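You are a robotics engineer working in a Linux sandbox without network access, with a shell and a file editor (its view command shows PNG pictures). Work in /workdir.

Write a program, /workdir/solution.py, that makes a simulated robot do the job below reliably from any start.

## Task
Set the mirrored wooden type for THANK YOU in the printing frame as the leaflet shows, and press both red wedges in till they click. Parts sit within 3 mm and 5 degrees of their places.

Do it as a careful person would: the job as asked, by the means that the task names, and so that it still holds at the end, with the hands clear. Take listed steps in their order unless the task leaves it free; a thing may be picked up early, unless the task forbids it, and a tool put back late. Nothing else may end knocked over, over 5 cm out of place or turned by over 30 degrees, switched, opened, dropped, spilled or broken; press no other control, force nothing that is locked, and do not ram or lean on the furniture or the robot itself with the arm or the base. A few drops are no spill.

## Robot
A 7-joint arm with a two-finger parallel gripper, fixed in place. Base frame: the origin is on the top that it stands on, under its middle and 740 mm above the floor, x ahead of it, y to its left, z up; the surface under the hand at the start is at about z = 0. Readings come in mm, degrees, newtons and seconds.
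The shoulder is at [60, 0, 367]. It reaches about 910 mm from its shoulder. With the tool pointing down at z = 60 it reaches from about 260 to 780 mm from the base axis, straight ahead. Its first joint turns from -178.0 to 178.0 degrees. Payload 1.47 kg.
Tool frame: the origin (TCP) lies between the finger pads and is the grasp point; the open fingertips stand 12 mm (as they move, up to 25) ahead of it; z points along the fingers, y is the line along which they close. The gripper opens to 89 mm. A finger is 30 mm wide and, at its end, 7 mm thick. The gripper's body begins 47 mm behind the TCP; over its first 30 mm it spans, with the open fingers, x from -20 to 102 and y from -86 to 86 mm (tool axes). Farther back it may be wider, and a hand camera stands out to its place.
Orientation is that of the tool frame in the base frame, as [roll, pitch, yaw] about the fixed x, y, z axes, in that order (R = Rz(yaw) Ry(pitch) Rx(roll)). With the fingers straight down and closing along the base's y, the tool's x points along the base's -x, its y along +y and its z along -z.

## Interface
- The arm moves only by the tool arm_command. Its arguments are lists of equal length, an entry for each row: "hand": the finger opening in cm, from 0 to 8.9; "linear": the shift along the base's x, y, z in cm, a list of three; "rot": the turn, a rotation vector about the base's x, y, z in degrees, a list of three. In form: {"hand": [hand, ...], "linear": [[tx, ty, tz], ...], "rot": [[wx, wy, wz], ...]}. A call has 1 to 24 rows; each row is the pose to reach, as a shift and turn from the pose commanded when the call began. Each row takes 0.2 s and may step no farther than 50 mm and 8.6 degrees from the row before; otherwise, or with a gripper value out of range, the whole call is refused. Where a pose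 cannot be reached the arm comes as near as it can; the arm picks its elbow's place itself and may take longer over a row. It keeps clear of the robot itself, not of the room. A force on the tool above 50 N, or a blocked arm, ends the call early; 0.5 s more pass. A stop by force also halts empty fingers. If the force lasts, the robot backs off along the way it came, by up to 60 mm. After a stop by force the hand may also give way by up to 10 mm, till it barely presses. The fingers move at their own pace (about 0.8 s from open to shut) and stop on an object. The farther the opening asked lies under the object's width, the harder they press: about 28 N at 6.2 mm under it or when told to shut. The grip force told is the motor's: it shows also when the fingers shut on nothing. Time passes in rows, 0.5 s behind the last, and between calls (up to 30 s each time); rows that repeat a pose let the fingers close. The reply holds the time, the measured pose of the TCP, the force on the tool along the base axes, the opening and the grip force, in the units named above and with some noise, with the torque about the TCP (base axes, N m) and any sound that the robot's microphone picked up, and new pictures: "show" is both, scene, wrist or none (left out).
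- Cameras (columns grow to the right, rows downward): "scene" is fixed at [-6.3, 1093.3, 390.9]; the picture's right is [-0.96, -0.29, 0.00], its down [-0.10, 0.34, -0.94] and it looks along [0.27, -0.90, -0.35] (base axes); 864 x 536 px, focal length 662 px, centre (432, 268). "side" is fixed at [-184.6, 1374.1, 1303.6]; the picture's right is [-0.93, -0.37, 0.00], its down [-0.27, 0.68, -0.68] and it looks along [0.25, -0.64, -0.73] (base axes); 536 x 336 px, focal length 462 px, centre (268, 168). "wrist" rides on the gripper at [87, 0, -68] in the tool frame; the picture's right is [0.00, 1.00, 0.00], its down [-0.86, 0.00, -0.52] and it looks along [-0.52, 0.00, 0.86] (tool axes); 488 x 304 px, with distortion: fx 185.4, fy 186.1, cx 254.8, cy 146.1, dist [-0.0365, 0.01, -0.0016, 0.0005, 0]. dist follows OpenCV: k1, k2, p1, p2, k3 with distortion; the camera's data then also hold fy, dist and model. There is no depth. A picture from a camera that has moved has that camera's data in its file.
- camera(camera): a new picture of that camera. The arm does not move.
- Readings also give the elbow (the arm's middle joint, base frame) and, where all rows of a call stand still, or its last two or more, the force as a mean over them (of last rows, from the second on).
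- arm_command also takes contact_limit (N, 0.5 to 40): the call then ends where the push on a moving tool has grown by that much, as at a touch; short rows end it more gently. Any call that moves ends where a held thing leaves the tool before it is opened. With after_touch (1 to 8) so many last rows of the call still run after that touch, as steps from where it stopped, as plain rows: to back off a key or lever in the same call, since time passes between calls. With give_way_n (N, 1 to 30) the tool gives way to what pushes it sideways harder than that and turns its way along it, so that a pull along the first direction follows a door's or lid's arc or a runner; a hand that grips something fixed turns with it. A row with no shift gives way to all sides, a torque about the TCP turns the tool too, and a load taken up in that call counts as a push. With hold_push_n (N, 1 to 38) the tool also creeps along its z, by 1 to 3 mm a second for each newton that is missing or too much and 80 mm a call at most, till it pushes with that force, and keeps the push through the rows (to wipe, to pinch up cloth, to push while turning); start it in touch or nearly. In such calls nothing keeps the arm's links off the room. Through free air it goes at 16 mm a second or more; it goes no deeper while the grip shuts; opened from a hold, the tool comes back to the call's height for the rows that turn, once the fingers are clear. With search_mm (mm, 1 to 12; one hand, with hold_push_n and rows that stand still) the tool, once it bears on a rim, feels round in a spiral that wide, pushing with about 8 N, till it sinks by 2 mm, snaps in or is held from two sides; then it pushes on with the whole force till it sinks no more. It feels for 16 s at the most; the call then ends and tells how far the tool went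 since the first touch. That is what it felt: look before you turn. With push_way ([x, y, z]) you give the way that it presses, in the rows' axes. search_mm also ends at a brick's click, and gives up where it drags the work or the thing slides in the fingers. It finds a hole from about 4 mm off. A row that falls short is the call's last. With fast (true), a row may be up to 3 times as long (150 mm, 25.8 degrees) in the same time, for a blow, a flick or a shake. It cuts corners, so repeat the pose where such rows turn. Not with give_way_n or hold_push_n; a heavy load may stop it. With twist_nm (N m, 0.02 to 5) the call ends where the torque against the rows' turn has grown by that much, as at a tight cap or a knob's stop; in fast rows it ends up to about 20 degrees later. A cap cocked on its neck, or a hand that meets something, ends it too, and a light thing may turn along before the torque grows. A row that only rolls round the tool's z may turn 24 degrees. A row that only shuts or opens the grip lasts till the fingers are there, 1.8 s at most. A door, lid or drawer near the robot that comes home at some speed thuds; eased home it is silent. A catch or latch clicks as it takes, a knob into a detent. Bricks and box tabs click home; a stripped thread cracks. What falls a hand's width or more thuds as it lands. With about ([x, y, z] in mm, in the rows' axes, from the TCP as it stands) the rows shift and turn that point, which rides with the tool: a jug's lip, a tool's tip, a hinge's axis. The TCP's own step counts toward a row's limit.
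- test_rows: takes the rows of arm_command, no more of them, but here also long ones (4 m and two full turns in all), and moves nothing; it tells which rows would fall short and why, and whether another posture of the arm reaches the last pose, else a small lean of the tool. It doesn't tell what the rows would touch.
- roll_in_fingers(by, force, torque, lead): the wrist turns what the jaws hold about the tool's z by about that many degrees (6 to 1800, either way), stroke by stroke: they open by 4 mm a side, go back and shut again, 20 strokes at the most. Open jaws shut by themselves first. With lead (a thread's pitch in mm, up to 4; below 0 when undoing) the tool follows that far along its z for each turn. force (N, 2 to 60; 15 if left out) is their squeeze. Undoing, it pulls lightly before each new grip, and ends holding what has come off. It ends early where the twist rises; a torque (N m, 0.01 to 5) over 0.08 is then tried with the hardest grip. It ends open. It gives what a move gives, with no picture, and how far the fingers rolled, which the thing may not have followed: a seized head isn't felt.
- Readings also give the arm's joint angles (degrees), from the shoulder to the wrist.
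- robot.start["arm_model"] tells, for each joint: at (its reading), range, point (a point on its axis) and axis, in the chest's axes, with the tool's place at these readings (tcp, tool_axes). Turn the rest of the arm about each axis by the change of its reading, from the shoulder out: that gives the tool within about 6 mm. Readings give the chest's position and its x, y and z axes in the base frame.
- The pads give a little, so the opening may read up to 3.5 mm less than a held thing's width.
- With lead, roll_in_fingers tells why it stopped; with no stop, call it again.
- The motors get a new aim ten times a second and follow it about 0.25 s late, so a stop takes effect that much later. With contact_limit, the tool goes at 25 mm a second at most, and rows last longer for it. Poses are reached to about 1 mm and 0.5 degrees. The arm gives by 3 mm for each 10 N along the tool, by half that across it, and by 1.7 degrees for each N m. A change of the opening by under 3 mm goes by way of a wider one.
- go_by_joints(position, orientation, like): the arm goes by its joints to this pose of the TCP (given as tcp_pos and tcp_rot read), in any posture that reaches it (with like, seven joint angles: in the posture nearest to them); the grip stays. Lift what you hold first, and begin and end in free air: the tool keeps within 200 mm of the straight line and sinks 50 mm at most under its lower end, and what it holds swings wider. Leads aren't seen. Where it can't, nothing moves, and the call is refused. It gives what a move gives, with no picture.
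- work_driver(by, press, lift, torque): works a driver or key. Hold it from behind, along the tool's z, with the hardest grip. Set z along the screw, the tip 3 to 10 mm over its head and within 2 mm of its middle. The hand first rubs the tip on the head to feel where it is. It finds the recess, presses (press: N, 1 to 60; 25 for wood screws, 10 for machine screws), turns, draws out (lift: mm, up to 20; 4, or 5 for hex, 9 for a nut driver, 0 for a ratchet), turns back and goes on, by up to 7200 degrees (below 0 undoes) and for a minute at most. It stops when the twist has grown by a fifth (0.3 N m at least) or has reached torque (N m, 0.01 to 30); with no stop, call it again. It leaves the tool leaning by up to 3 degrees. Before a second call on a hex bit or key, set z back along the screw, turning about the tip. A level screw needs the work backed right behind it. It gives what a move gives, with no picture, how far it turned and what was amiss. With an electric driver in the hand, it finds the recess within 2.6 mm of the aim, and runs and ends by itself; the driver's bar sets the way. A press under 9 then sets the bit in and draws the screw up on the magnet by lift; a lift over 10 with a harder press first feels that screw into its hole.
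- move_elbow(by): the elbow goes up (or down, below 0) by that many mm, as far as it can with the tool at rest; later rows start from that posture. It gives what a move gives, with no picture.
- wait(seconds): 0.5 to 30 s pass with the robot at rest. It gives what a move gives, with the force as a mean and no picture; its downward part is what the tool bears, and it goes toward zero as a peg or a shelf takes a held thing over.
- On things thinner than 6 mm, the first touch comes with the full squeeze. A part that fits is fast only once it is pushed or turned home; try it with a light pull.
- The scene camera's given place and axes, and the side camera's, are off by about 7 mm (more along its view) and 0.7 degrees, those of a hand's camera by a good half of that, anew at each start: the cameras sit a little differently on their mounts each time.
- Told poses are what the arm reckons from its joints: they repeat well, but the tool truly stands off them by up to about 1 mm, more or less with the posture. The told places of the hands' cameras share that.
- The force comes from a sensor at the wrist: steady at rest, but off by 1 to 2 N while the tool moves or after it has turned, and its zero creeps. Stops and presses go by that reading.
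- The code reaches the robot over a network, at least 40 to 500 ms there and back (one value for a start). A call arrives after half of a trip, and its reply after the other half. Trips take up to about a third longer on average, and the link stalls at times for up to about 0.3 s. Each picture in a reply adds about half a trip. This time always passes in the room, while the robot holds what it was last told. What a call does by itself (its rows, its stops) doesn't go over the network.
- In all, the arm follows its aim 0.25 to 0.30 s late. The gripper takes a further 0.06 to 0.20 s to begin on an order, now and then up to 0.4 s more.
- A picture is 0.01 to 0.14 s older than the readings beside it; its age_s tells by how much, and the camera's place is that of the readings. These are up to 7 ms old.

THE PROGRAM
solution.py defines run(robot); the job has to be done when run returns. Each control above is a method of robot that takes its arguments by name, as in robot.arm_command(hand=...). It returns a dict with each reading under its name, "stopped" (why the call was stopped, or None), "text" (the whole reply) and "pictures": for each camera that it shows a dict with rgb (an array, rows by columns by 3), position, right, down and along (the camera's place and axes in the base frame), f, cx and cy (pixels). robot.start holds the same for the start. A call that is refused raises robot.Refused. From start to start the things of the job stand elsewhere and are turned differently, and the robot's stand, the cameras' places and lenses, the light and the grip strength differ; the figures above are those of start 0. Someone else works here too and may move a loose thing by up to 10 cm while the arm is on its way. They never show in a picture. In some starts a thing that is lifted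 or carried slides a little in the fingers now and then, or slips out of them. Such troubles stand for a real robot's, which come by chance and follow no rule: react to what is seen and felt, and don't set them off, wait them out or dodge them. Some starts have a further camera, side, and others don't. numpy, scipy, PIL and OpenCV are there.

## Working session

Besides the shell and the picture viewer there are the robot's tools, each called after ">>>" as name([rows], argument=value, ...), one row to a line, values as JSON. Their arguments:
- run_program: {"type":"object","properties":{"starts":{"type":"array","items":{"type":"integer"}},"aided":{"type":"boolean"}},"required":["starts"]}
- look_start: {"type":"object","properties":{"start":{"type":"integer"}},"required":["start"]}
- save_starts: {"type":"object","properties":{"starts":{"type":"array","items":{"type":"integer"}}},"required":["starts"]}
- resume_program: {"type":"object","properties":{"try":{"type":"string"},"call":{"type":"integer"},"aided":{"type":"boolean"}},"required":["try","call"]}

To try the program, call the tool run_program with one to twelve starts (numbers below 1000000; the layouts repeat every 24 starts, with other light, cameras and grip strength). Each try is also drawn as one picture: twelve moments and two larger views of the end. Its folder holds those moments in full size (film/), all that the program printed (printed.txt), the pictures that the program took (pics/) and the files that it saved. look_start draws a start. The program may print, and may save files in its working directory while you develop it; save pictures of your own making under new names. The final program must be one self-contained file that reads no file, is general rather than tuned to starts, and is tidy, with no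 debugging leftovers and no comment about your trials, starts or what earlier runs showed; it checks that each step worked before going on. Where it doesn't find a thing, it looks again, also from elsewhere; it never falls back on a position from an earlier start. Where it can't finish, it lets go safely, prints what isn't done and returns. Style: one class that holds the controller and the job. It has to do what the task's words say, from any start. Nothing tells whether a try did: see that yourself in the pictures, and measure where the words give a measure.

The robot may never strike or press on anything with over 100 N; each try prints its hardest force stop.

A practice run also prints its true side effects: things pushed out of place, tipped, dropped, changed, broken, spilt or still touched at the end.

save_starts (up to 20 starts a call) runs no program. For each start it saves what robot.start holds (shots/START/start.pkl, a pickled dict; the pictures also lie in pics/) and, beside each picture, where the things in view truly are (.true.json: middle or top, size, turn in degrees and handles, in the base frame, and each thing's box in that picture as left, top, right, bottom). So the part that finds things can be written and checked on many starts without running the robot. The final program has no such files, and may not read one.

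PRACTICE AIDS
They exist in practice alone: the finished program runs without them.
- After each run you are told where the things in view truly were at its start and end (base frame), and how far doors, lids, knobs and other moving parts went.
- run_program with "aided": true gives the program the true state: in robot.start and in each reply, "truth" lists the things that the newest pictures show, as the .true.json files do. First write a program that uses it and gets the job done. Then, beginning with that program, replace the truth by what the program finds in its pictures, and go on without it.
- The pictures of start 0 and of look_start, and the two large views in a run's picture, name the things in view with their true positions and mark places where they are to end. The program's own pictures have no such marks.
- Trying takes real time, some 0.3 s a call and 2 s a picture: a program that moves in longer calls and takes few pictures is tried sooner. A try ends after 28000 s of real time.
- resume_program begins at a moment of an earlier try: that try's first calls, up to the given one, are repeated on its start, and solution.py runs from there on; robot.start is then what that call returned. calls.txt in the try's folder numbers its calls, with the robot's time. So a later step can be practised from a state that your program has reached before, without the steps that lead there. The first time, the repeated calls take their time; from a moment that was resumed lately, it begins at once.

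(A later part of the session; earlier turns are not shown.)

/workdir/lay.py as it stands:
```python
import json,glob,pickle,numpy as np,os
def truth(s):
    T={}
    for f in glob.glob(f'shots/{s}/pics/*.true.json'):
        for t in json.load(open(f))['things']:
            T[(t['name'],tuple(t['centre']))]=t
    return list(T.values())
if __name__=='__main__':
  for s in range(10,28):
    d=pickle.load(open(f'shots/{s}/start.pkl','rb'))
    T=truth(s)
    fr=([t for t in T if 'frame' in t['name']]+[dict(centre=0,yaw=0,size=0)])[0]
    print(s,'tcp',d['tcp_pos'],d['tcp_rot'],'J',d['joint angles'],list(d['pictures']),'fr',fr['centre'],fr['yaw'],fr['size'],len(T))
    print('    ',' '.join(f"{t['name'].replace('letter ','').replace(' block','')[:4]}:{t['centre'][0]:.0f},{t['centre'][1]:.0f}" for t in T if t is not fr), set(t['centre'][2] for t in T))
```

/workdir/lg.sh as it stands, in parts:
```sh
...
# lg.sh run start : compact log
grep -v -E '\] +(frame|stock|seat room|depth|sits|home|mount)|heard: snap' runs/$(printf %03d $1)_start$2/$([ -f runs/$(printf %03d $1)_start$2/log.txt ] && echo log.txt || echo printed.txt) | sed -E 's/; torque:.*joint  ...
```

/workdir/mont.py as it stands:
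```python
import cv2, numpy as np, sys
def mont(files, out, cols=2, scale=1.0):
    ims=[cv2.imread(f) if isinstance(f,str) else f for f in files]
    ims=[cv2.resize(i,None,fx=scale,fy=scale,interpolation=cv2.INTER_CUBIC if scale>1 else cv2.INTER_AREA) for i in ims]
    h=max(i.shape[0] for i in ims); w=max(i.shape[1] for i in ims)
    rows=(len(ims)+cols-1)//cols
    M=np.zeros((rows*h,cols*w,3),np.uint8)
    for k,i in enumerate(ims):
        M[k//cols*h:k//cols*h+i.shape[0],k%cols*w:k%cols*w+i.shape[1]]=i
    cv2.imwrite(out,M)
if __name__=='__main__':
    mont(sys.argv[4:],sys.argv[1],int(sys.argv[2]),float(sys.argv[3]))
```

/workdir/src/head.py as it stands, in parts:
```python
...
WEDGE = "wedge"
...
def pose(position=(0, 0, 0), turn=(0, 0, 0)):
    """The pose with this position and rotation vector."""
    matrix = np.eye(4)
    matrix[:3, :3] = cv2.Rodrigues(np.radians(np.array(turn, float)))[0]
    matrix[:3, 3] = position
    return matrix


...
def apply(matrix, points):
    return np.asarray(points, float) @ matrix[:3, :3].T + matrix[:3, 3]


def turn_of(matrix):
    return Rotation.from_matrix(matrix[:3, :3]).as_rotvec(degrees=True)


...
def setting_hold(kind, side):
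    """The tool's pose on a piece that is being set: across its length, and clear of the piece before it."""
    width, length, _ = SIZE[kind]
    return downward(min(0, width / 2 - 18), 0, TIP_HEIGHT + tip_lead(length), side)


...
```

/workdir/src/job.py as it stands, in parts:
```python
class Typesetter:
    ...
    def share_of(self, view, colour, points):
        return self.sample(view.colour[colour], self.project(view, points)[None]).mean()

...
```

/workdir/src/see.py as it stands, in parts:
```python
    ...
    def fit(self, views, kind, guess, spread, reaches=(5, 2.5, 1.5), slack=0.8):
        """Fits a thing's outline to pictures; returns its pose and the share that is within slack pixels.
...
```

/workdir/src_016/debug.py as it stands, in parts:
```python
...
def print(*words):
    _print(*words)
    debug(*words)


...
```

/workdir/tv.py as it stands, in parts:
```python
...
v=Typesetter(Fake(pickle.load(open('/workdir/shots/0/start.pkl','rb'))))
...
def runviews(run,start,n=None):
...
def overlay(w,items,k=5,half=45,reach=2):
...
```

>>> run_program(starts=[29,41,43,47,31,45,42,39])

```text
start 29: the program ran to its end; ended at 419 s after 253 calls; force stops 0; side effects: none; picture: runs/017_start29/film.png
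truly, at the start (base frame, mm): letter t block middle [466.0, -36.0, 12.0], turned 165.0 degrees; letter h block middle [530.0, -5.0, 12.0], turned -9.0 degrees; letter a block middle [734.0, 203.0, 12.0], turned 67.0 degrees; letter n block middle [458.0, -138.0, 12.0], turned -133.0 degrees; letter k block middle [620.0, 43.0, 12.0], turned 47.0 degrees; letter y block middle [397.0, -186.0, 12.0], turned 163.0 degrees; letter o block middle [393.0, 236.0, 12.0], turned -71.0 degrees; letter u block middle [567.0, 79.0, 12.0], turned 139.0 degrees; diamond block middle [276.0, -197.0, 12.0], turned 36.0 degrees; locking wedge middle [281.0, -87.0, 11.0], turned 135.0 degrees; locking wedge middle [263.0, -312.0, 11.0], turned 66.0 degrees; printing frame middle [371.0, 25.0, 9.0], turned -135.0 degrees; printing leaflet middle [597.0, -227.0, 133.0], turned -140.0 degrees; letter e block middle [596.0, 245.0, 12.0], turned -139.0 degrees
truly, at the end (base frame, mm): letter t block middle [341.0, -53.0, 20.0], turned -135.0 degrees; letter h block middle [363.0, -30.0, 20.0], turned 45.0 degrees; letter a block middle [387.0, -7.0, 20.0], turned -135.0 degrees; letter n block middle [411.0, 18.0, 20.0], turned 45.0 degrees; letter k block middle [436.0, 41.0, 20.0], turned -135.0 degrees; letter y block middle [295.0, -4.0, 20.0], turned -135.0 degrees; letter o block middle [320.0, 21.0, 20.0], turned -135.0 degrees; letter u block middle [343.0, 44.0, 20.0], turned -135.0 degrees; diamond block middle [377.0, 78.0, 20.0], turned 45.0 degrees; locking wedge middle [406.0, 107.0, 19.0], turned -135.0 degrees; locking wedge middle [453.0, 59.0, 19.0], turned -135.0 degrees; printing frame middle [371.0, 25.0, 9.0], turned -135.0 degrees; printing leaflet middle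 [597.0, -227.0, 133.0], turned -140.0 degrees; letter e block middle [596.0, 245.0, 12.0], turned -139.0 degrees; letter l block middle [152.0, -202.0, 12.0], turned -129.0 degrees
A: the piece slipped out of the fingers.
O: the piece slipped out of the fingers.
THANK YOU is set and both wedges have clicked.

start 41: the program ran to its end; ended at 370 s after 243 calls; force stops 0; side effects: none; picture: runs/017_start41/film.png
truly, at the start (base frame, mm): letter t block middle [519.0, 62.0, 12.0], turned -125.0 degrees; letter h block middle [232.0, 8.0, 12.0], turned -143.0 degrees; letter a block middle [530.0, 227.0, 12.0], turned -25.0 degrees; letter n block middle [199.0, 95.0, 12.0], turned -171.0 degrees; letter k block middle [322.0, 366.0, 12.0], turned -95.0 degrees; letter y block middle [407.0, -47.0, 12.0], turned -172.0 degrees; letter o block middle [533.0, 334.0, 12.0], turned 42.0 degrees; letter u block middle [467.0, 281.0, 12.0], turned -102.0 degrees; diamond block middle [434.0, -142.0, 12.0], turned -169.0 degrees; locking wedge middle [588.0, 254.0, 11.0], turned -104.0 degrees; locking wedge middle [451.0, 89.0, 11.0], turned 59.0 degrees; printing frame middle [371.0, 166.0, 9.0], turned -135.0 degrees; letter e block middle [596.0, 387.0, 12.0], turned -139.0 degrees
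truly, at the end (base frame, mm): letter t block middle [341.0, 89.0, 20.0], turned -135.0 degrees; letter h block middle [364.0, 111.0, 20.0], turned -135.0 degrees; letter a block middle [387.0, 135.0, 20.0], turned -135.0 degrees; letter n block middle [412.0, 159.0, 20.0], turned -135.0 degrees; letter k block middle [435.0, 183.0, 20.0], turned -135.0 degrees; letter y block middle [295.0, 137.0, 20.0], turned -135.0 degrees; letter o block middle [320.0, 162.0, 20.0], turned 45.0 degrees; letter u block middle [343.0, 186.0, 20.0], turned -135.0 degrees; diamond block middle [377.0, 219.0, 20.0], turned 45.0 degrees; locking wedge middle [453.0, 201.0, 19.0], turned -135.0 degrees; locking wedge middle [406.0, 248.0, 19.0], turned 45.0 degrees; printing frame middle [371.0, 166.0, 9.0], turned -135.0 degrees; printing leaflet middle [678.0, 3.0, 133.0], turned -138.0 degrees; letter e block middle [596.0, 387.0, 12.0], turned -139.0 degrees; letter l block middle [152.0, -60.0, 12.0], turned -129.0 degrees
THANK YOU is set and both wedges have clicked.

start 43: the program ran to its end; ended at 476 s after 284 calls; force stops 0; side effects: none; picture: runs/017_start43/film.png
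truly, at the start (base frame, mm): letter t block middle [419.0, 255.0, 12.0], turned -162.0 degrees; letter h block middle [336.0, 63.0, 12.0], turned 30.0 degrees; letter a block middle [112.0, 411.0, 12.0], turned -45.0 degrees; letter n block middle [216.0, 58.0, 12.0], turned -93.0 degrees; letter k block middle [412.0, 426.0, 12.0], turned -31.0 degrees; letter y block middle [263.0, 435.0, 12.0], turned 150.0 degrees; letter o block middle [283.0, 714.0, 12.0], turned 147.0 degrees; letter u block middle [320.0, 558.0, 12.0], turned 160.0 degrees; diamond block middle [413.0, -52.0, 12.0], turned 138.0 degrees; locking wedge middle [355.0, 146.0, 11.0], turned -121.0 degrees; locking wedge middle [347.0, 316.0, 11.0], turned 173.0 degrees; letter e block middle [248.0, 595.0, 12.0], turned -94.0 degrees; printing frame middle [245.0, 280.0, 9.0], turned -90.0 degrees
truly, at the end (base frame, mm): letter t block middle [278.0, 204.0, 20.0], turned -90.0 degrees; letter h block middle [279.0, 236.0, 20.0], turned 90.0 degrees; letter a block middle [279.0, 269.0, 20.0], turned -90.0 degrees; letter n block middle [279.0, 304.0, 20.0], turned -90.0 degrees; letter k block middle [279.0, 337.0, 20.0], turned -90.0 degrees; letter y block middle [211.0, 206.0, 20.0], turned -90.0 degrees; letter o block middle [212.0, 241.0, 20.0], turned 90.0 degrees; letter u block middle [212.0, 274.0, 20.0], turned -90.0 degrees; diamond block middle [212.0, 321.0, 20.0], turned -90.0 degrees; locking wedge middle [212.0, 362.0, 19.0], turned -90.0 degrees; locking wedge middle [279.0, 362.0, 19.0], turned -90.0 degrees; printing frame middle [245.0, 280.0, 9.0], turned -90.0 degrees; printing leaflet middle [567.0, 262.0, 133.0], turned -89.0 degrees; letter e block middle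 [248.0, 595.0, 12.0], turned -94.0 degrees; letter l block middle [250.0, -35.0, 12.0], turned -84.0 degrees
H: the fingers did not close on the piece.
O: the piece is not where it was seen.
THANK YOU is set and both wedges have clicked.

start 47: the program ran to its end; ended at 406 s after 231 calls; force stops 0; side effects: none; picture: runs/017_start47/film.png
truly, at the start (base frame, mm): letter t block middle [418.0, 235.0, 12.0], turned -140.0 degrees; letter h block middle [522.0, -79.0, 12.0], turned 24.0 degrees; letter a block middle [697.0, 125.0, 12.0], turned -30.0 degrees; letter n block middle [228.0, -64.0, 12.0], turned -103.0 degrees; letter k block middle [592.0, 109.0, 12.0], turned 125.0 degrees; letter y block middle [307.0, -159.0, 12.0], turned 149.0 degrees; letter o block middle [698.0, 224.0, 12.0], turned 76.0 degrees; letter u block middle [481.0, 125.0, 12.0], turned -53.0 degrees; diamond block middle [181.0, -288.0, 12.0], turned -86.0 degrees; locking wedge middle [592.0, 29.0, 11.0], turned -102.0 degrees; locking wedge middle [365.0, -209.0, 11.0], turned 35.0 degrees; letter l block middle [152.0, -202.0, 12.0], turned -129.0 degrees; printing frame middle [371.0, 25.0, 9.0], turned -135.0 degrees; printing leaflet middle [608.0, -207.0, 133.0], turned -138.0 degrees
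truly, at the end (base frame, mm): letter t block middle [342.0, -53.0, 20.0], turned -135.0 degrees; letter h block middle [364.0, -30.0, 20.0], turned 45.0 degrees; letter a block middle [388.0, -7.0, 20.0], turned -135.0 degrees; letter n block middle [412.0, 18.0, 20.0], turned -135.0 degrees; letter k block middle [436.0, 41.0, 20.0], turned -135.0 degrees; letter y block middle [295.0, -4.0, 20.0], turned -135.0 degrees; letter o block middle [320.0, 20.0, 20.0], turned 45.0 degrees; letter u block middle [344.0, 44.0, 20.0], turned -135.0 degrees; diamond block middle [377.0, 77.0, 20.0], turned 45.0 degrees; locking wedge middle [453.0, 59.0, 19.0], turned -135.0 degrees; locking wedge middle [406.0, 107.0, 19.0], turned 45.0 degrees; printing frame middle [371.0, 25.0, 9.0], turned -135.0 degrees; printing leaflet middle [608.0, -207.0, 133.0], turned -138.0 degrees; letter e block middle [596.0, 245.0, 12.0], turned -139.0 degrees; letter l block middle [152.0, -202.0, 12.0], turned -129.0 degrees
THANK YOU is set and both wedges have clicked.

start 31: the program ran to its end; ended at 414 s after 254 calls; force stops 0; side effects: none; picture: runs/017_start31/film.png
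truly, at the start (base frame, mm): letter t block middle [258.0, 511.0, 12.0], turned -87.0 degrees; letter h block middle [178.0, 82.0, 12.0], turned -141.0 degrees; letter a block middle [63.0, 466.0, 12.0], turned 35.0 degrees; letter n block middle [342.0, 132.0, 12.0], turned -89.0 degrees; letter k block middle [523.0, 617.0, 12.0], turned 167.0 degrees; letter y block middle [265.0, 44.0, 12.0], turned 25.0 degrees; letter o block middle [299.0, 438.0, 12.0], turned 157.0 degrees; letter u block middle [129.0, 297.0, 12.0], turned 178.0 degrees; diamond block middle [458.0, 33.0, 12.0], turned 22.0 degrees; locking wedge middle [407.0, 310.0, 11.0], turned 118.0 degrees; locking wedge middle [333.0, 546.0, 11.0], turned -22.0 degrees; printing leaflet middle [578.0, 347.0, 133.0], turned -88.0 degrees; printing frame middle [245.0, 280.0, 9.0], turned -90.0 degrees; letter l block middle [250.0, -35.0, 12.0], turned -84.0 degrees; letter e block middle [248.0, 595.0, 12.0], turned -94.0 degrees
truly, at the end (base frame, mm): letter t block middle [279.0, 204.0, 20.0], turned -90.0 degrees; letter h block middle [279.0, 236.0, 20.0], turned -90.0 degrees; letter a block middle [278.0, 269.0, 20.0], turned -90.0 degrees; letter n block middle [278.0, 304.0, 20.0], turned -90.0 degrees; letter k block middle [278.0, 337.0, 20.0], turned -90.0 degrees; letter y block middle [211.0, 206.0, 20.0], turned -90.0 degrees; letter o block middle [212.0, 241.0, 20.0], turned -90.0 degrees; letter u block middle [211.0, 274.0, 20.0], turned -90.0 degrees; diamond block middle [211.0, 321.0, 20.0], turned 90.0 degrees; locking wedge middle [279.0, 362.0, 19.0], turned 90.0 degrees; locking wedge middle [212.0, 362.0, 19.0], turned -90.0 degrees; printing frame middle [245.0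, 280.0, 9.0], turned -90.0 degrees; printing leaflet middle [578.0, 347.0, 133.0], turned -88.0 degrees; letter e block middle [248.0, 595.0, 12.0], turned -94.0 degrees; letter l block middle [250.0, -35.0, 12.0], turned -84.0 degrees
THANK YOU is set and both wedges have clicked.

start 45: the program ran to its end; ended at 372 s after 251 calls; force stops 0; side effects: none; picture: runs/017_start45/film.png
truly, at the start (base frame, mm): letter t block middle [461.0, -344.0, 12.0], turned 50.0 degrees; letter h block middle [99.0, -288.0, 12.0], turned -161.0 degrees; letter a block middle [557.0, -325.0, 12.0], turned -90.0 degrees; letter n block middle [196.0, -64.0, 12.0], turned 105.0 degrees; letter k block middle [384.0, -83.0, 12.0], turned -174.0 degrees; letter y block middle [173.0, -422.0, 12.0], turned -98.0 degrees; letter o block middle [706.0, -314.0, 12.0], turned 117.0 degrees; letter u block middle [380.0, -401.0, 12.0], turned 161.0 degrees; diamond block middle [14.0, -324.0, 12.0], turned -59.0 degrees; locking wedge middle [64.0, -399.0, 11.0], turned 19.0 degrees; locking wedge middle [264.0, -389.0, 11.0], turned 34.0 degrees; printing frame middle [280.0, -245.0, 9.0], turned -180.0 degrees; letter e block middle [595.0, -248.0, 12.0], turned 176.0 degrees
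truly, at the end (base frame, mm): letter t block middle [204.0, -278.0, 20.0], turned 180.0 degrees; letter h block middle [236.0, -279.0, 20.0], turned 180.0 degrees; letter a block middle [269.0, -278.0, 20.0], turned 180.0 degrees; letter n block middle [304.0, -278.0, 20.0], turned 180.0 degrees; letter k block middle [337.0, -279.0, 20.0], turned 180.0 degrees; letter y block middle [206.0, -212.0, 20.0], turned -180.0 degrees; letter o block middle [241.0, -212.0, 20.0], turned -180.0 degrees; letter u block middle [274.0, -212.0, 20.0], turned -180.0 degrees; diamond block middle [322.0, -212.0, 20.0], turned 0.0 degrees; locking wedge middle [363.0, -211.0, 19.0], turned -1.0 degrees; locking wedge middle [363.0, -278.0, 19.0], turned 0.0 degrees; printing frame middle [280.0, -245.0, 9.0], turned -180.0 degrees; letter e block middle [595.0, -248.0, 12.0], turned 176.0 degrees; printing leaflet middle [230.0, -586.0, 133.0], turned 174.0 degrees; letter l block middle [-35.0, -250.0, 12.0], turned -174.0 degrees
U: the fingers did not close on the piece.
THANK YOU is set and both wedges have clicked.

start 42: the program ran to its end; ended at 394 s after 248 calls; force stops 0; side effects: none; picture: runs/017_start42/film.png
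truly, at the start (base frame, mm): letter t block middle [347.0, 665.0, 12.0], turned 26.0 degrees; letter h block middle [437.0, -13.0, 12.0], turned 25.0 degrees; letter a block middle [314.0, 470.0, 12.0], turned 103.0 degrees; letter n block middle [334.0, 45.0, 12.0], turned -63.0 degrees; letter k block middle [222.0, 485.0, 12.0], turned -160.0 degrees; letter y block middle [224.0, 108.0, 12.0], turned 102.0 degrees; letter o block middle [380.0, 594.0, 12.0], turned -53.0 degrees; letter u block middle [386.0, 287.0, 12.0], turned -75.0 degrees; diamond block middle [314.0, -109.0, 12.0], turned 139.0 degrees; locking wedge middle [442.0, 385.0, 11.0], turned 81.0 degrees; locking wedge middle [392.0, 181.0, 11.0], turned -51.0 degrees; printing frame middle [245.0, 280.0, 9.0], turned -90.0 degrees; printing leaflet middle [600.0, 245.0, 133.0], turned -88.0 degrees; letter l block middle [250.0, -35.0, 12.0], turned -84.0 degrees; letter e block middle [248.0, 595.0, 12.0], turned -94.0 degrees
truly, at the end (base frame, mm): letter t block middle [278.0, 204.0, 20.0], turned -90.0 degrees; letter h block middle [279.0, 236.0, 20.0], turned 90.0 degrees; letter a block middle [278.0, 269.0, 20.0], turned -90.0 degrees; letter n block middle [279.0, 304.0, 20.0], turned 90.0 degrees; letter k block middle [278.0, 337.0, 20.0], turned -90.0 degrees; letter y block middle [212.0, 206.0, 20.0], turned -90.0 degrees; letter o block middle [212.0, 241.0, 20.0], turned -90.0 degrees; letter u block middle [212.0, 274.0, 20.0], turned -90.0 degrees; diamond block middle [211.0, 321.0, 20.0], turned -90.0 degrees; locking wedge middle [279.0, 362.0, 19.0], turned 90.0 degrees; locking wedge middle [212.0, 362.0, 19.0], turned -90.0 degrees; printing frame middle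 [245.0, 280.0, 9.0], turned -90.0 degrees; letter e block middle [248.0, 595.0, 12.0], turned -94.0 degrees; printing leaflet middle [600.0, 245.0, 133.0], turned -88.0 degrees; letter l block middle [250.0, -35.0, 12.0], turned -84.0 degrees
THANK YOU is set and both wedges have clicked.

start 39: the program ran to its end; ended at 1088 s after 571 calls; force stops 0; side effects: none; picture: runs/017_start39/film.png
truly, at the start (base frame, mm): letter t block middle [472.0, 454.0, 12.0], turned -121.0 degrees; letter h block middle [530.0, 196.0, 12.0], turned -169.0 degrees; letter a block middle [601.0, 261.0, 12.0], turned -81.0 degrees; letter n block middle [394.0, 399.0, 12.0], turned 134.0 degrees; letter k block middle [642.0, 384.0, 12.0], turned 45.0 degrees; letter y block middle [317.0, 47.0, 12.0], turned -78.0 degrees; letter o block middle [568.0, 325.0, 12.0], turned 94.0 degrees; letter u block middle [687.0, 242.0, 12.0], turned 57.0 degrees; diamond block middle [243.0, 87.0, 12.0], turned -77.0 degrees; locking wedge middle [169.0, 58.0, 11.0], turned -155.0 degrees; locking wedge middle [415.0, 110.0, 11.0], turned -68.0 degrees; printing frame middle [371.0, 237.0, 9.0], turned -135.0 degrees; printing leaflet middle [526.0, -52.0, 133.0], turned -136.0 degrees; letter e block middle [596.0, 457.0, 12.0], turned -139.0 degrees; letter l block middle [152.0, 11.0, 12.0], turned -129.0 degrees
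truly, at the end (base frame, mm): letter t block middle [342.0, 159.0, 20.0], turned -135.0 degrees; letter h block middle [364.0, 182.0, 20.0], turned -135.0 degrees; letter a block middle [387.0, 206.0, 20.0], turned -135.0 degrees; letter n block middle [411.0, 230.0, 20.0], turned 45.0 degrees; letter k block middle [435.0, 254.0, 20.0], turned -135.0 degrees; letter y block middle [295.0, 208.0, 20.0], turned -135.0 degrees; letter o block middle [320.0, 233.0, 20.0], turned 45.0 degrees; letter u block middle [344.0, 256.0, 20.0], turned -135.0 degrees; diamond block middle [377.0, 290.0, 20.0], turned -135.0 degrees; locking wedge middle [406.0, 319.0, 19.0], turned -135.0 degrees; locking wedge middle [453.0, 272.0, 19.0], turned -135.0 degrees; printing frame middle [371.0, 237.0, 9.0], turned -135.0 degrees; letter e block middle [596.0, 457.0, 12.0], turned -139.0 degrees; printing leaflet middle [526.0, -52.0, 133.0], turned -136.0 degrees; letter l block middle [152.0, 11.0, 12.0], turned -129.0 degrees
O: the piece slipped out of the fingers.
D: the piece slipped out of the fingers.
wedge: the piece has slid in the fingers.
wedge: the piece has slid in the fingers.
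wedge: the piece has slid in the fingers.
wedge: the piece slipped out of the fingers.
wedge: the piece has slid in the fingers.
wedge: the piece has slid in the fingers.
wedge: the piece has slid in the fingers.
wedge: the piece has slid in the fingers.
wedge: the piece has slid in the fingers.
THANK YOU is set and both wedges have clicked.
```

```bash
cd /workdir; grep -v -E '\] +(stock|depth|sits|home|mount)' runs/017_start39/log.txt | sed -E 's/; torque:.*joint angles/ J/; s/; elbow: \[[^]]*\]//; s/; joints allow.*chest axes: \[\[[^;]*\]\]//; s/ +/ /g' | cut -c1-220 | awk '/pick wedge/{f=1} f' | head -120
```

```text
[461] pick wedge [414.7 110.3 10.5] 111.35 tilt 0.00 1.00 open 55.00 twist -92.54 z [ 0. 0. -100.] stage False
[473] grip [-1.3 0. 2.4] [-0. 0.3 0.3] 0.60 (4, -8, 20)
[473] frame [ 0.6 0.1 -0. ] 0.01 0.93
[473] seat room -0.52 aside 0
[473] wedge: the piece has slid in the fingers.
[476] put down [519.1 193. 0. ] twist -14.75 z [ -0.4 -0.3 -100. ] tilt 0.00
[484] down 2.30 [0.3 0.1 0.5]
[488] search wedge [515. 190.7 12. ] 1 0 8
[509] examined wedge [514.7 190.6 12. ] views 58 4 -> [516.8 192.2 10.8] up [ -1. 0.1 100. ] yaw -141.99 q 0.96 1
[520] pick wedge [516.9 192.3 10.5] -141.99 tilt 0.00 0.96 open 55.00 twist -14.89 z [ 0. 0. -100.] stage False
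[531] grip [-5.8 0. 4.8] [0. 2.1 0. ] 0.60 (4, -8, 20)
[531] frame [ 0.3 -0.1 -0.1] -0.02 0.94
[531] seat room -3.21 aside 0
[531] wedge: the piece has slid in the fingers.
[534] put down [519.1 193.1 0. ] twist -14.84 z [ -2.9 -2.2 -99.9] tilt 0.00
[542] down 4.69 [-0.1 -0.7 0.8]
[545] search wedge [512.2 189. 12. ] 1 0 8
[566] examined wedge [512.2 188.9 12. ] views 66 4 -> [513.9 190.4 10.9] up [ 0.5 -0.1 100. ] yaw 38.09 q 0.93 2
[578] pick wedge [513.9 190.4 10.5] 38.09 tilt 0.00 0.93 open 55.00 twist -15.03 z [ 0. 0. -100.] stage False
[589] grip [-5.2 0. 4.2] [0. 1.6 0.1] 0.56 (4, -8, 20)
[589] frame [-0.3 -0. -0.1] 0.04 0.94
[589] seat room -2.91 aside 0
[589] wedge: the piece has slid in the fingers.
[592] put down [519. 193.1 0. ] twist -14.84 z [ -2.2 -1.7 -100. ] tilt 0.01
[599] down 6.81 [ 0.2 -0.2 0.7]
[603] search wedge [513.2 188.7 12. ] 1 0 8
[624] examined wedge [512.5 188.6 12. ] views 74 4 -> [514.8 190.2 10.8] up [ 0.7 -0.2 100. ] yaw 37.86 q 0.95 3
[636] pick wedge [514.8 190.2 10.5] 37.86 tilt 0.00 0.95 open 55.00 twist -14.87 z [ 0. 0. -100.] stage False
[645] wedge: the piece slipped out of the fingers.
[646] !! t: 646.5; tcp_pos: [522.5, 196.3, 81.1]; tcp_rot: [-179.9, 0.0, 38.1]; force: [-0.2, -0.2, -0.1]; mean force: [-0.27, -0.11, -0.13] J: [16.1, 31.0, 6.6, 120.6, -6.8, 28.8, -10.3]; stopped in row 1: the held thin
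[646] search wedge [512.9 190.7 12. ] 1 0 8
[668] examined wedge [513.2 190.6 12. ] views 81 4 -> [514.8 192.4 10.8] up [ -1.1 0.4 100. ] yaw -145.49 q 0.94 4
[678] pick wedge [515. 192.4 10.5] -145.49 tilt 0.00 0.94 open 55.00 twist -11.35 z [ 0. 0. -100.] stage False
[689] grip [-5.2 0. 4. ] [0. 2.3 0.1] 0.59 (4, -8, 20)
[689] frame [-0.1 0. 0. ] -0.05 0.94
[689] seat room -2.37 aside 0
[689] wedge: the piece has slid in the fingers.
[692] put down [519. 193.1 0. ] twist -14.82 z [ -3.1 -2.4 -99.9] tilt 0.01
[700] down 4.20 [0.3 0.1 0.4]
[704] search wedge [512.7 188.8 12. ] 1 0 8
[725] examined wedge [513.2 189. 12. ] views 89 4 -> [514.5 190.1 10.9] up [ 0.5 -0.2 100. ] yaw 37.86 q 0.96 5
[735] pick wedge [514.6 190.2 10.5] 37.86 tilt 0.00 0.96 open 55.00 twist -14.86 z [ 0. 0. -100.] stage False
[746] grip [0.2 0. 0.3] [-0. -0.7 0.1] 0.55 (4, -8, 20)
[746] frame [ 0.2 -0.2 -0. ] 0.02 0.93
[746] seat room 1.90 aside 0
[755] !! t: 755.0; tcp_pos: [460.8, 278.4, 44.5]; tcp_rot: [179.9, -0.2, 44.8]; force: [-3.8, -2.2, 10.2] J: [19.7, 35.7, 13.5, 122.5, -20.0, 23.5, 4.4]; heard: snap
[764] pick wedge [168.6 58.5 10.5] 25.20 tilt 0.00 0.80 open 49.00 twist 2.88 z [-38.2 -18. -90.6] stage [0. 0. 1.]
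[773] put down [387. 47. -0.] twist -14.63 z [-31.4 -13.5 -94. ] tilt 5.00
[782] down 0.71 [-0.4 0.3 0.2]
[787] search wedge [385.3 46.9 12. ] 1 0 8
[810] examined wedge [385.3 47. 12. ] views 98 4 -> [387.1 47.7 10.8] up [ -0.4 0. 100. ] yaw -156.90 q 1.02 6
[820] pick wedge [387.2 47.7 10.5] -156.90 tilt 0.00 1.02 open 55.00 twist -14.37 z [ 0. 0. -100.] stage False
[832] grip [-5.2 -0. 4.5] [0. 1. 0.] 0.58 (4, -8, 20)
[832] frame [-0.4 0.6 0.2] -0.01 0.94
[832] seat room -2.16 aside 0
[832] wedge: the piece has slid in the fingers.
[835] put down [263.8 360.4 0. ] twist -0.00 z [ -0.9 -1.5 -100. ] tilt 0.00
[843] down 4.42 [-0.1 0.3 0.6]
[847] search wedge [260.5 355.4 12. ] 1 0 8
[868] examined wedge [259.8 354.1 12. ] views 106 4 -> [261.2 356.8 10.7] up [ 0.5 -0.1 100. ] yaw 60.84 q 0.98 7
[868] straighten [5.0, 19.7, 57.6, 150.3, -43.1, 24.8, -94.3]
[880] -> [36.6, -16.6, 0.5, 126.9, 0.3, 69.7, -126.1]
[885] pick wedge [261.3 356.9 10.5] 60.84 tilt 0.00 0.98 open 55.00 twist -0.26 z [ 0. 0. -100.] stage False
[896] grip [-5.6 0. 5.2] [0. 2.4 0. ] 0.59 (4, -8, 20)
[896] frame [ 0.3 -0.2 0.5] 0.01 0.90
[896] seat room -3.13 aside 0
[896] wedge: the piece has slid in the fingers.
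[899] put down [299. 388.4 0. ] twist -0.00 z [ -2.2 -3.6 -99.9] tilt 0.00
[907] down 4.95 [ 0. -0.1 0.6]
[911] search wedge [294.3 382.3 12. ] 2 0 8
[932] examined wedge [294.1 382.2 12. ] views 114 4 -> [295.4 384.4 10.8] up [ -2. 0.3 100. ] yaw -121.24 q 0.97 8
[942] pick wedge [295.5 384.5 10.5] -121.24 tilt 0.00 0.97 open 55.00 twist -0.24 z [ 0. 0. -100.] stage False
[953] grip [-3.4 -0. 3.4] [ 0. 0.7 -0.4] 0.58 (4, -8, 20)
[953] frame [-0.1 -0.1 0.3] -0.04 0.95
[953] seat room -1.31 aside 0
[953] wedge: the piece has slid in the fingers.
[956] put down [298.8 388.5 0. ] twist -0.00 z [ -0.6 -1. -100. ] tilt 0.00
[964] down 3.34 [0. 0.7 0.7]
[968] search wedge [295.7 384.3 12. ] 3 0 8
[989] examined wedge [295.5 383.5 12. ] views 122 4 -> [296.5 385.6 10.7] up [-3.3 0.2 99.9] yaw -121.55 q 0.98 9
[998] pick wedge [296.7 385.8 10.5] -121.55 tilt 0.00 0.98 open 55.00 twist 0.02 z [ 0. 0. -100.] stage False
[1010] grip [-5.7 0. 5. ] [0. 2.1 0.1] 0.61 (4, -8, 20)
[1010] frame [-0.2 0.1 0.3] 0.05 0.84
[1010] seat room -3.37 aside 0
[1010] wedge: the piece has slid in the fingers.
[1013] put down [298.9 388.4 0. ] twist -0.00 z [ -1.9 -3.1 -99.9] tilt 0.01
[1022] down 5.12 [0.1 0. 0.8]
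[1025] search wedge [294.6 381.7 12. ] 3 0 8
[1046] examined wedge [294.6 382.1 12. ] views 130 4 -> [295.8 384.1 10.8] up [ 3.4 -0.2 99.9] yaw 58.13 q 0.98 10
[1054] pick wedge [296. 384.3 10.5] 58.13 tilt 0.00 0.98 open 55.00 twist 0.31 z [ 0. 0. -100.] stage False
[1066] grip [-1.1 -1.3 2.2] [ 0. -0.5 0.1] 0.63 (4, -8, 20)
[1066] frame [ 0.3 -0.1 0.3] -0.01 0.90
[1066] seat room -0.02 aside 0
[1074] !! t: 1074.4; tcp_pos: [413.5, 326.2, 44.3]; tcp_rot: [179.9, -0.6, 44.9]; force: [-2.6, 0.3, 12.5] J: [39.6, 33.8, 2.7, 125.0, -4.5, 20.8, 1.1]; heard: snap
[1080] frame [-0.9 0.1 0.2] -0.01 0.83
[1080] frame [0. 0. 0.2] -0.00 0.89
[1080] frame [0. 0. 0.2] -0.00 0.89
[1080] frame [-0. 0. 0.2] 0.00 0.89
[1080] frame [-0. -0. 0.2] 0.00 0.89
[1080] frame [ 0. -0. 0.2] -0.00 0.89
[1080] frame [0. 0. 0.2] 0.00 0.89
[1080] frame [-0. 0. 0.2] 0.00 0.89
[1080] frame [ 0. -0. 0.2] 0.00 0.89
[1080] frame [-0. -0. 0.2] -0.00 0.89
[1080] frame [ 0. -0. 0.2] -0.00 0.89
[1085] frame [ 1.4 0.1 -0.2] 0.08 0.96
[1085] THANK YOU is set and both wedges have clicked.
[1087] cpu 84.53 views 134
```

```bash
cd /workdir && grep -B8 -A6 -E 'did not close|not where' runs/017_start43/log.txt runs/017_start45/log.txt | sed -E 's/^runs.017_start..\/log.txt.//; s/ +/ /g' | cut -c1-240; cat t13.py
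```

```text
[59] depth 5.92 [ 0.1 -0.2 -0.2]
[63] home [0.5 0.2 0.8] [ 1.2 0.6 -0.1] 
[66] frame [-0.2 0.1 0.1] -0.06 1.00
[66] sits T [-0.1 -0.3] 0.06 0.93
[66] straighten [111.0, 5.2, -63.0, 163.1, 19.9, 15.0, 118.8]
[72] -> [54.3, -18.6, 1.9, 128.6, 0.8, 70.1, 132.4]
[77] stock D(414,-53,0.88) H(335,63,0.92) L(248,-37,0.81) w(354,146,0.89) 12 leads [(375, 126)]
[77] pick H [335.2 62.6 11.5] 29.77 tilt 0.00 0.92 open 56.00 twist -16.86 z [ 0. 0. -100.] stage False
[83] H: the fingers did not close on the piece.
[85] stock H(404,56,0.91) D(414,-53,0.86) w(354,146,0.85) 12 leads [(336, 63), (375, 126)]
[87] stock H(403,56,0.93) D(413,-54,0.91) w(353,145,0.83) 12 leads [(375, 126), (336, 63)]
[87] pick H [403.2 55.8 11.5] 27.66 tilt 0.00 0.93 open 56.00 twist -18.35 z [ 0. 0. -100.] stage False
[97] grip [-1.8 -0.7 1.2] [-0. 0. 0.2] 0.79 (0, 0, 0)
[97] frame [ 0.8 -0.6 -0.1] -0.08 0.95
[97] seat room 1.34 aside 0
--
[242] sits Y [ 2.8 -0.3] 0.38 0.95
[246] stock O(283,714,0.97) E(249,594,0.81) 7 leads [(336, 63), (375, 126)]
[254] stock O(282,713,0.91) 7 leads [(375, 126), (336, 63)]
[263] stock O(282,714,0.95) E(248,593,0.82) 7 leads [(336, 63), (375, 126)]
[271] stock O(283,713,0.90) 7 leads [(375, 126), (336, 63)]
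[279] stock O(282,714,0.95) E(248,593,0.82) 7 leads [(336, 63), (375, 126)]
[288] stock O(283,713,0.91) 7 leads [(375, 126), (336, 63)]
[296] stock O(283,714,0.96) E(249,593,0.82) 7 leads [(336, 63), (375, 126)]
[296] O: the piece is not where it was seen.
[305] stock O(282,713,0.91) 7 leads [(375, 126), (336, 63)]
[305] pick O [282.4 712.7 11.5] 147.75 tilt 0.00 0.91 open 52.00 twist -165.00 z [ 9.3 14.7 -98.5] stage [0. 0. 1.]
[313] put down [194.6 651.7 -0.3] twist -149.82 z [ 11.5 13. -98.5] tilt 0.00
[321] down 0.67 [ 0.1 -0.2 0.3]
[325] stock O(194,652,0.90) U(321,558,0.85) E(249,594,0.86) 7 leads [(336, 63), (375, 126)]
[325] straighten [56.0, 55.5, 31.5, 83.8, -44.9, 44.4, -122.6]
--
[255] frame [-0. 0.2 -0.1] 0.02 1.00
[255] seat room 0.88 aside 0
[259] depth 5.76 [-0.2 0.1 -0.5]
[262] home [-0.6 0.3 1.2] [2.2 1.3 2.6] 
[265] frame [-0.3 -0.3 -0.2] 0.01 1.00
[265] sits O [0.5 0.4] 0.66 0.97
[267] stock U(380,-400,0.96) w(264,-389,0.96) 6 leads [(36, -393)]
[267] pick U [ 379.6 -400.3 11.5] 161.32 tilt 0.00 0.96 open 56.00 twist -32.56 z [ 0. 0. -100.] stage False
[273] U: the fingers did not close on the piece.
[274] stock w(264,-388,0.97) 4 leads [(343, -372), (64, -398), (382, -400), (36, -393)]
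[274] search U [ 382. -400.8 60.3] 3 1 8
[276] stock U(344,-355,0.86) 5 leads [(72, -400), (36, -393)]
[278] stock U(345,-356,0.94) 5 leads [(36, -393), (72, -400)]
[278] pick U [ 345. -355.8 11.5] 165.23 tilt 0.00 0.94 open 56.00 twist -36.35 z [ 0. 0. -100.] stage False
[287] grip [-0.7 -0.4 1.2] [0. 0.5 0. ] 0.80 (0, 0, 0)
from tv import *
ims=[]
for a in sys.argv[1:]:
    run,s,kind=a.split(','); ws=runviews(int(run),int(s))
    c=[]
    for w in ws:
        if abs(w.opening-40)<3:
            exp=w.tool@inv(setting_hold(kind,180))
            for side in (180,0):
                exp=w.tool@inv(setting_hold(kind,side))
                f,sh=v.fit([w],kind,exp,(3,1,3,0,6,1),(3,2,1.5)); c.append((v.likeness(w,kind,f),sh,w,f))
    l,sh,w,f=max(c,key=lambda x:x[0]+x[1]); print(a,w.name,l,sh)
    ims.append(overlay(w,[(kind,f)],4,55,1.5))
mont(ims,'v/a.png',3,1)
```

```bash
cd /workdir && cat > t19.py <<'EOF'
from tv import *
ims=[]
for a in sys.argv[1:]:
    run,s,n=map(int,a.split(',')); ws=runviews(run,s)
    w=[w for w in ws if abs(w.opening-38)<3.5 and v.share_of(w,'red',apply(w.tool@inv(setting_hold(WEDGE,180)),[[0,0,15],[0,5,15]]))>.5][n]
    exp=w.tool@inv(setting_hold(WEDGE,180))
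    for g in ((0,0,0),(-5.5,0,4.8)):
        f,sh=v.fit([w],WEDGE,exp@pose(g),(3,1,3,0,6,1),(3,2,1.5))
        print(a,w.name,(inv(exp)@f)[:3,3],turn_of(inv(exp)@f),sh)
        ims.append(overlay(w,[(WEDGE,f)],5,50,1.5))
mont(ims,'v/a.png',2,1)
EOF
python3 t19.py 17,39,1 17,29,0
```

```text
17,39,1 342_wrist.png [0.21 0.   0.37] [-0.   -0.43  0.01] 0.53125
17,39,1 342_wrist.png [-5.53  0.    4.55] [-0.    1.94  0.04] 0.5862068965517241
17,29,0 268_wrist.png [-1.11 -0.62  1.51] [ 0.   -0.35  0.21] 0.9365079365079365
17,29,0 268_wrist.png [-1.35 -0.67  1.73] [ 0.   -0.37  0.21] 0.9206349206349206
```

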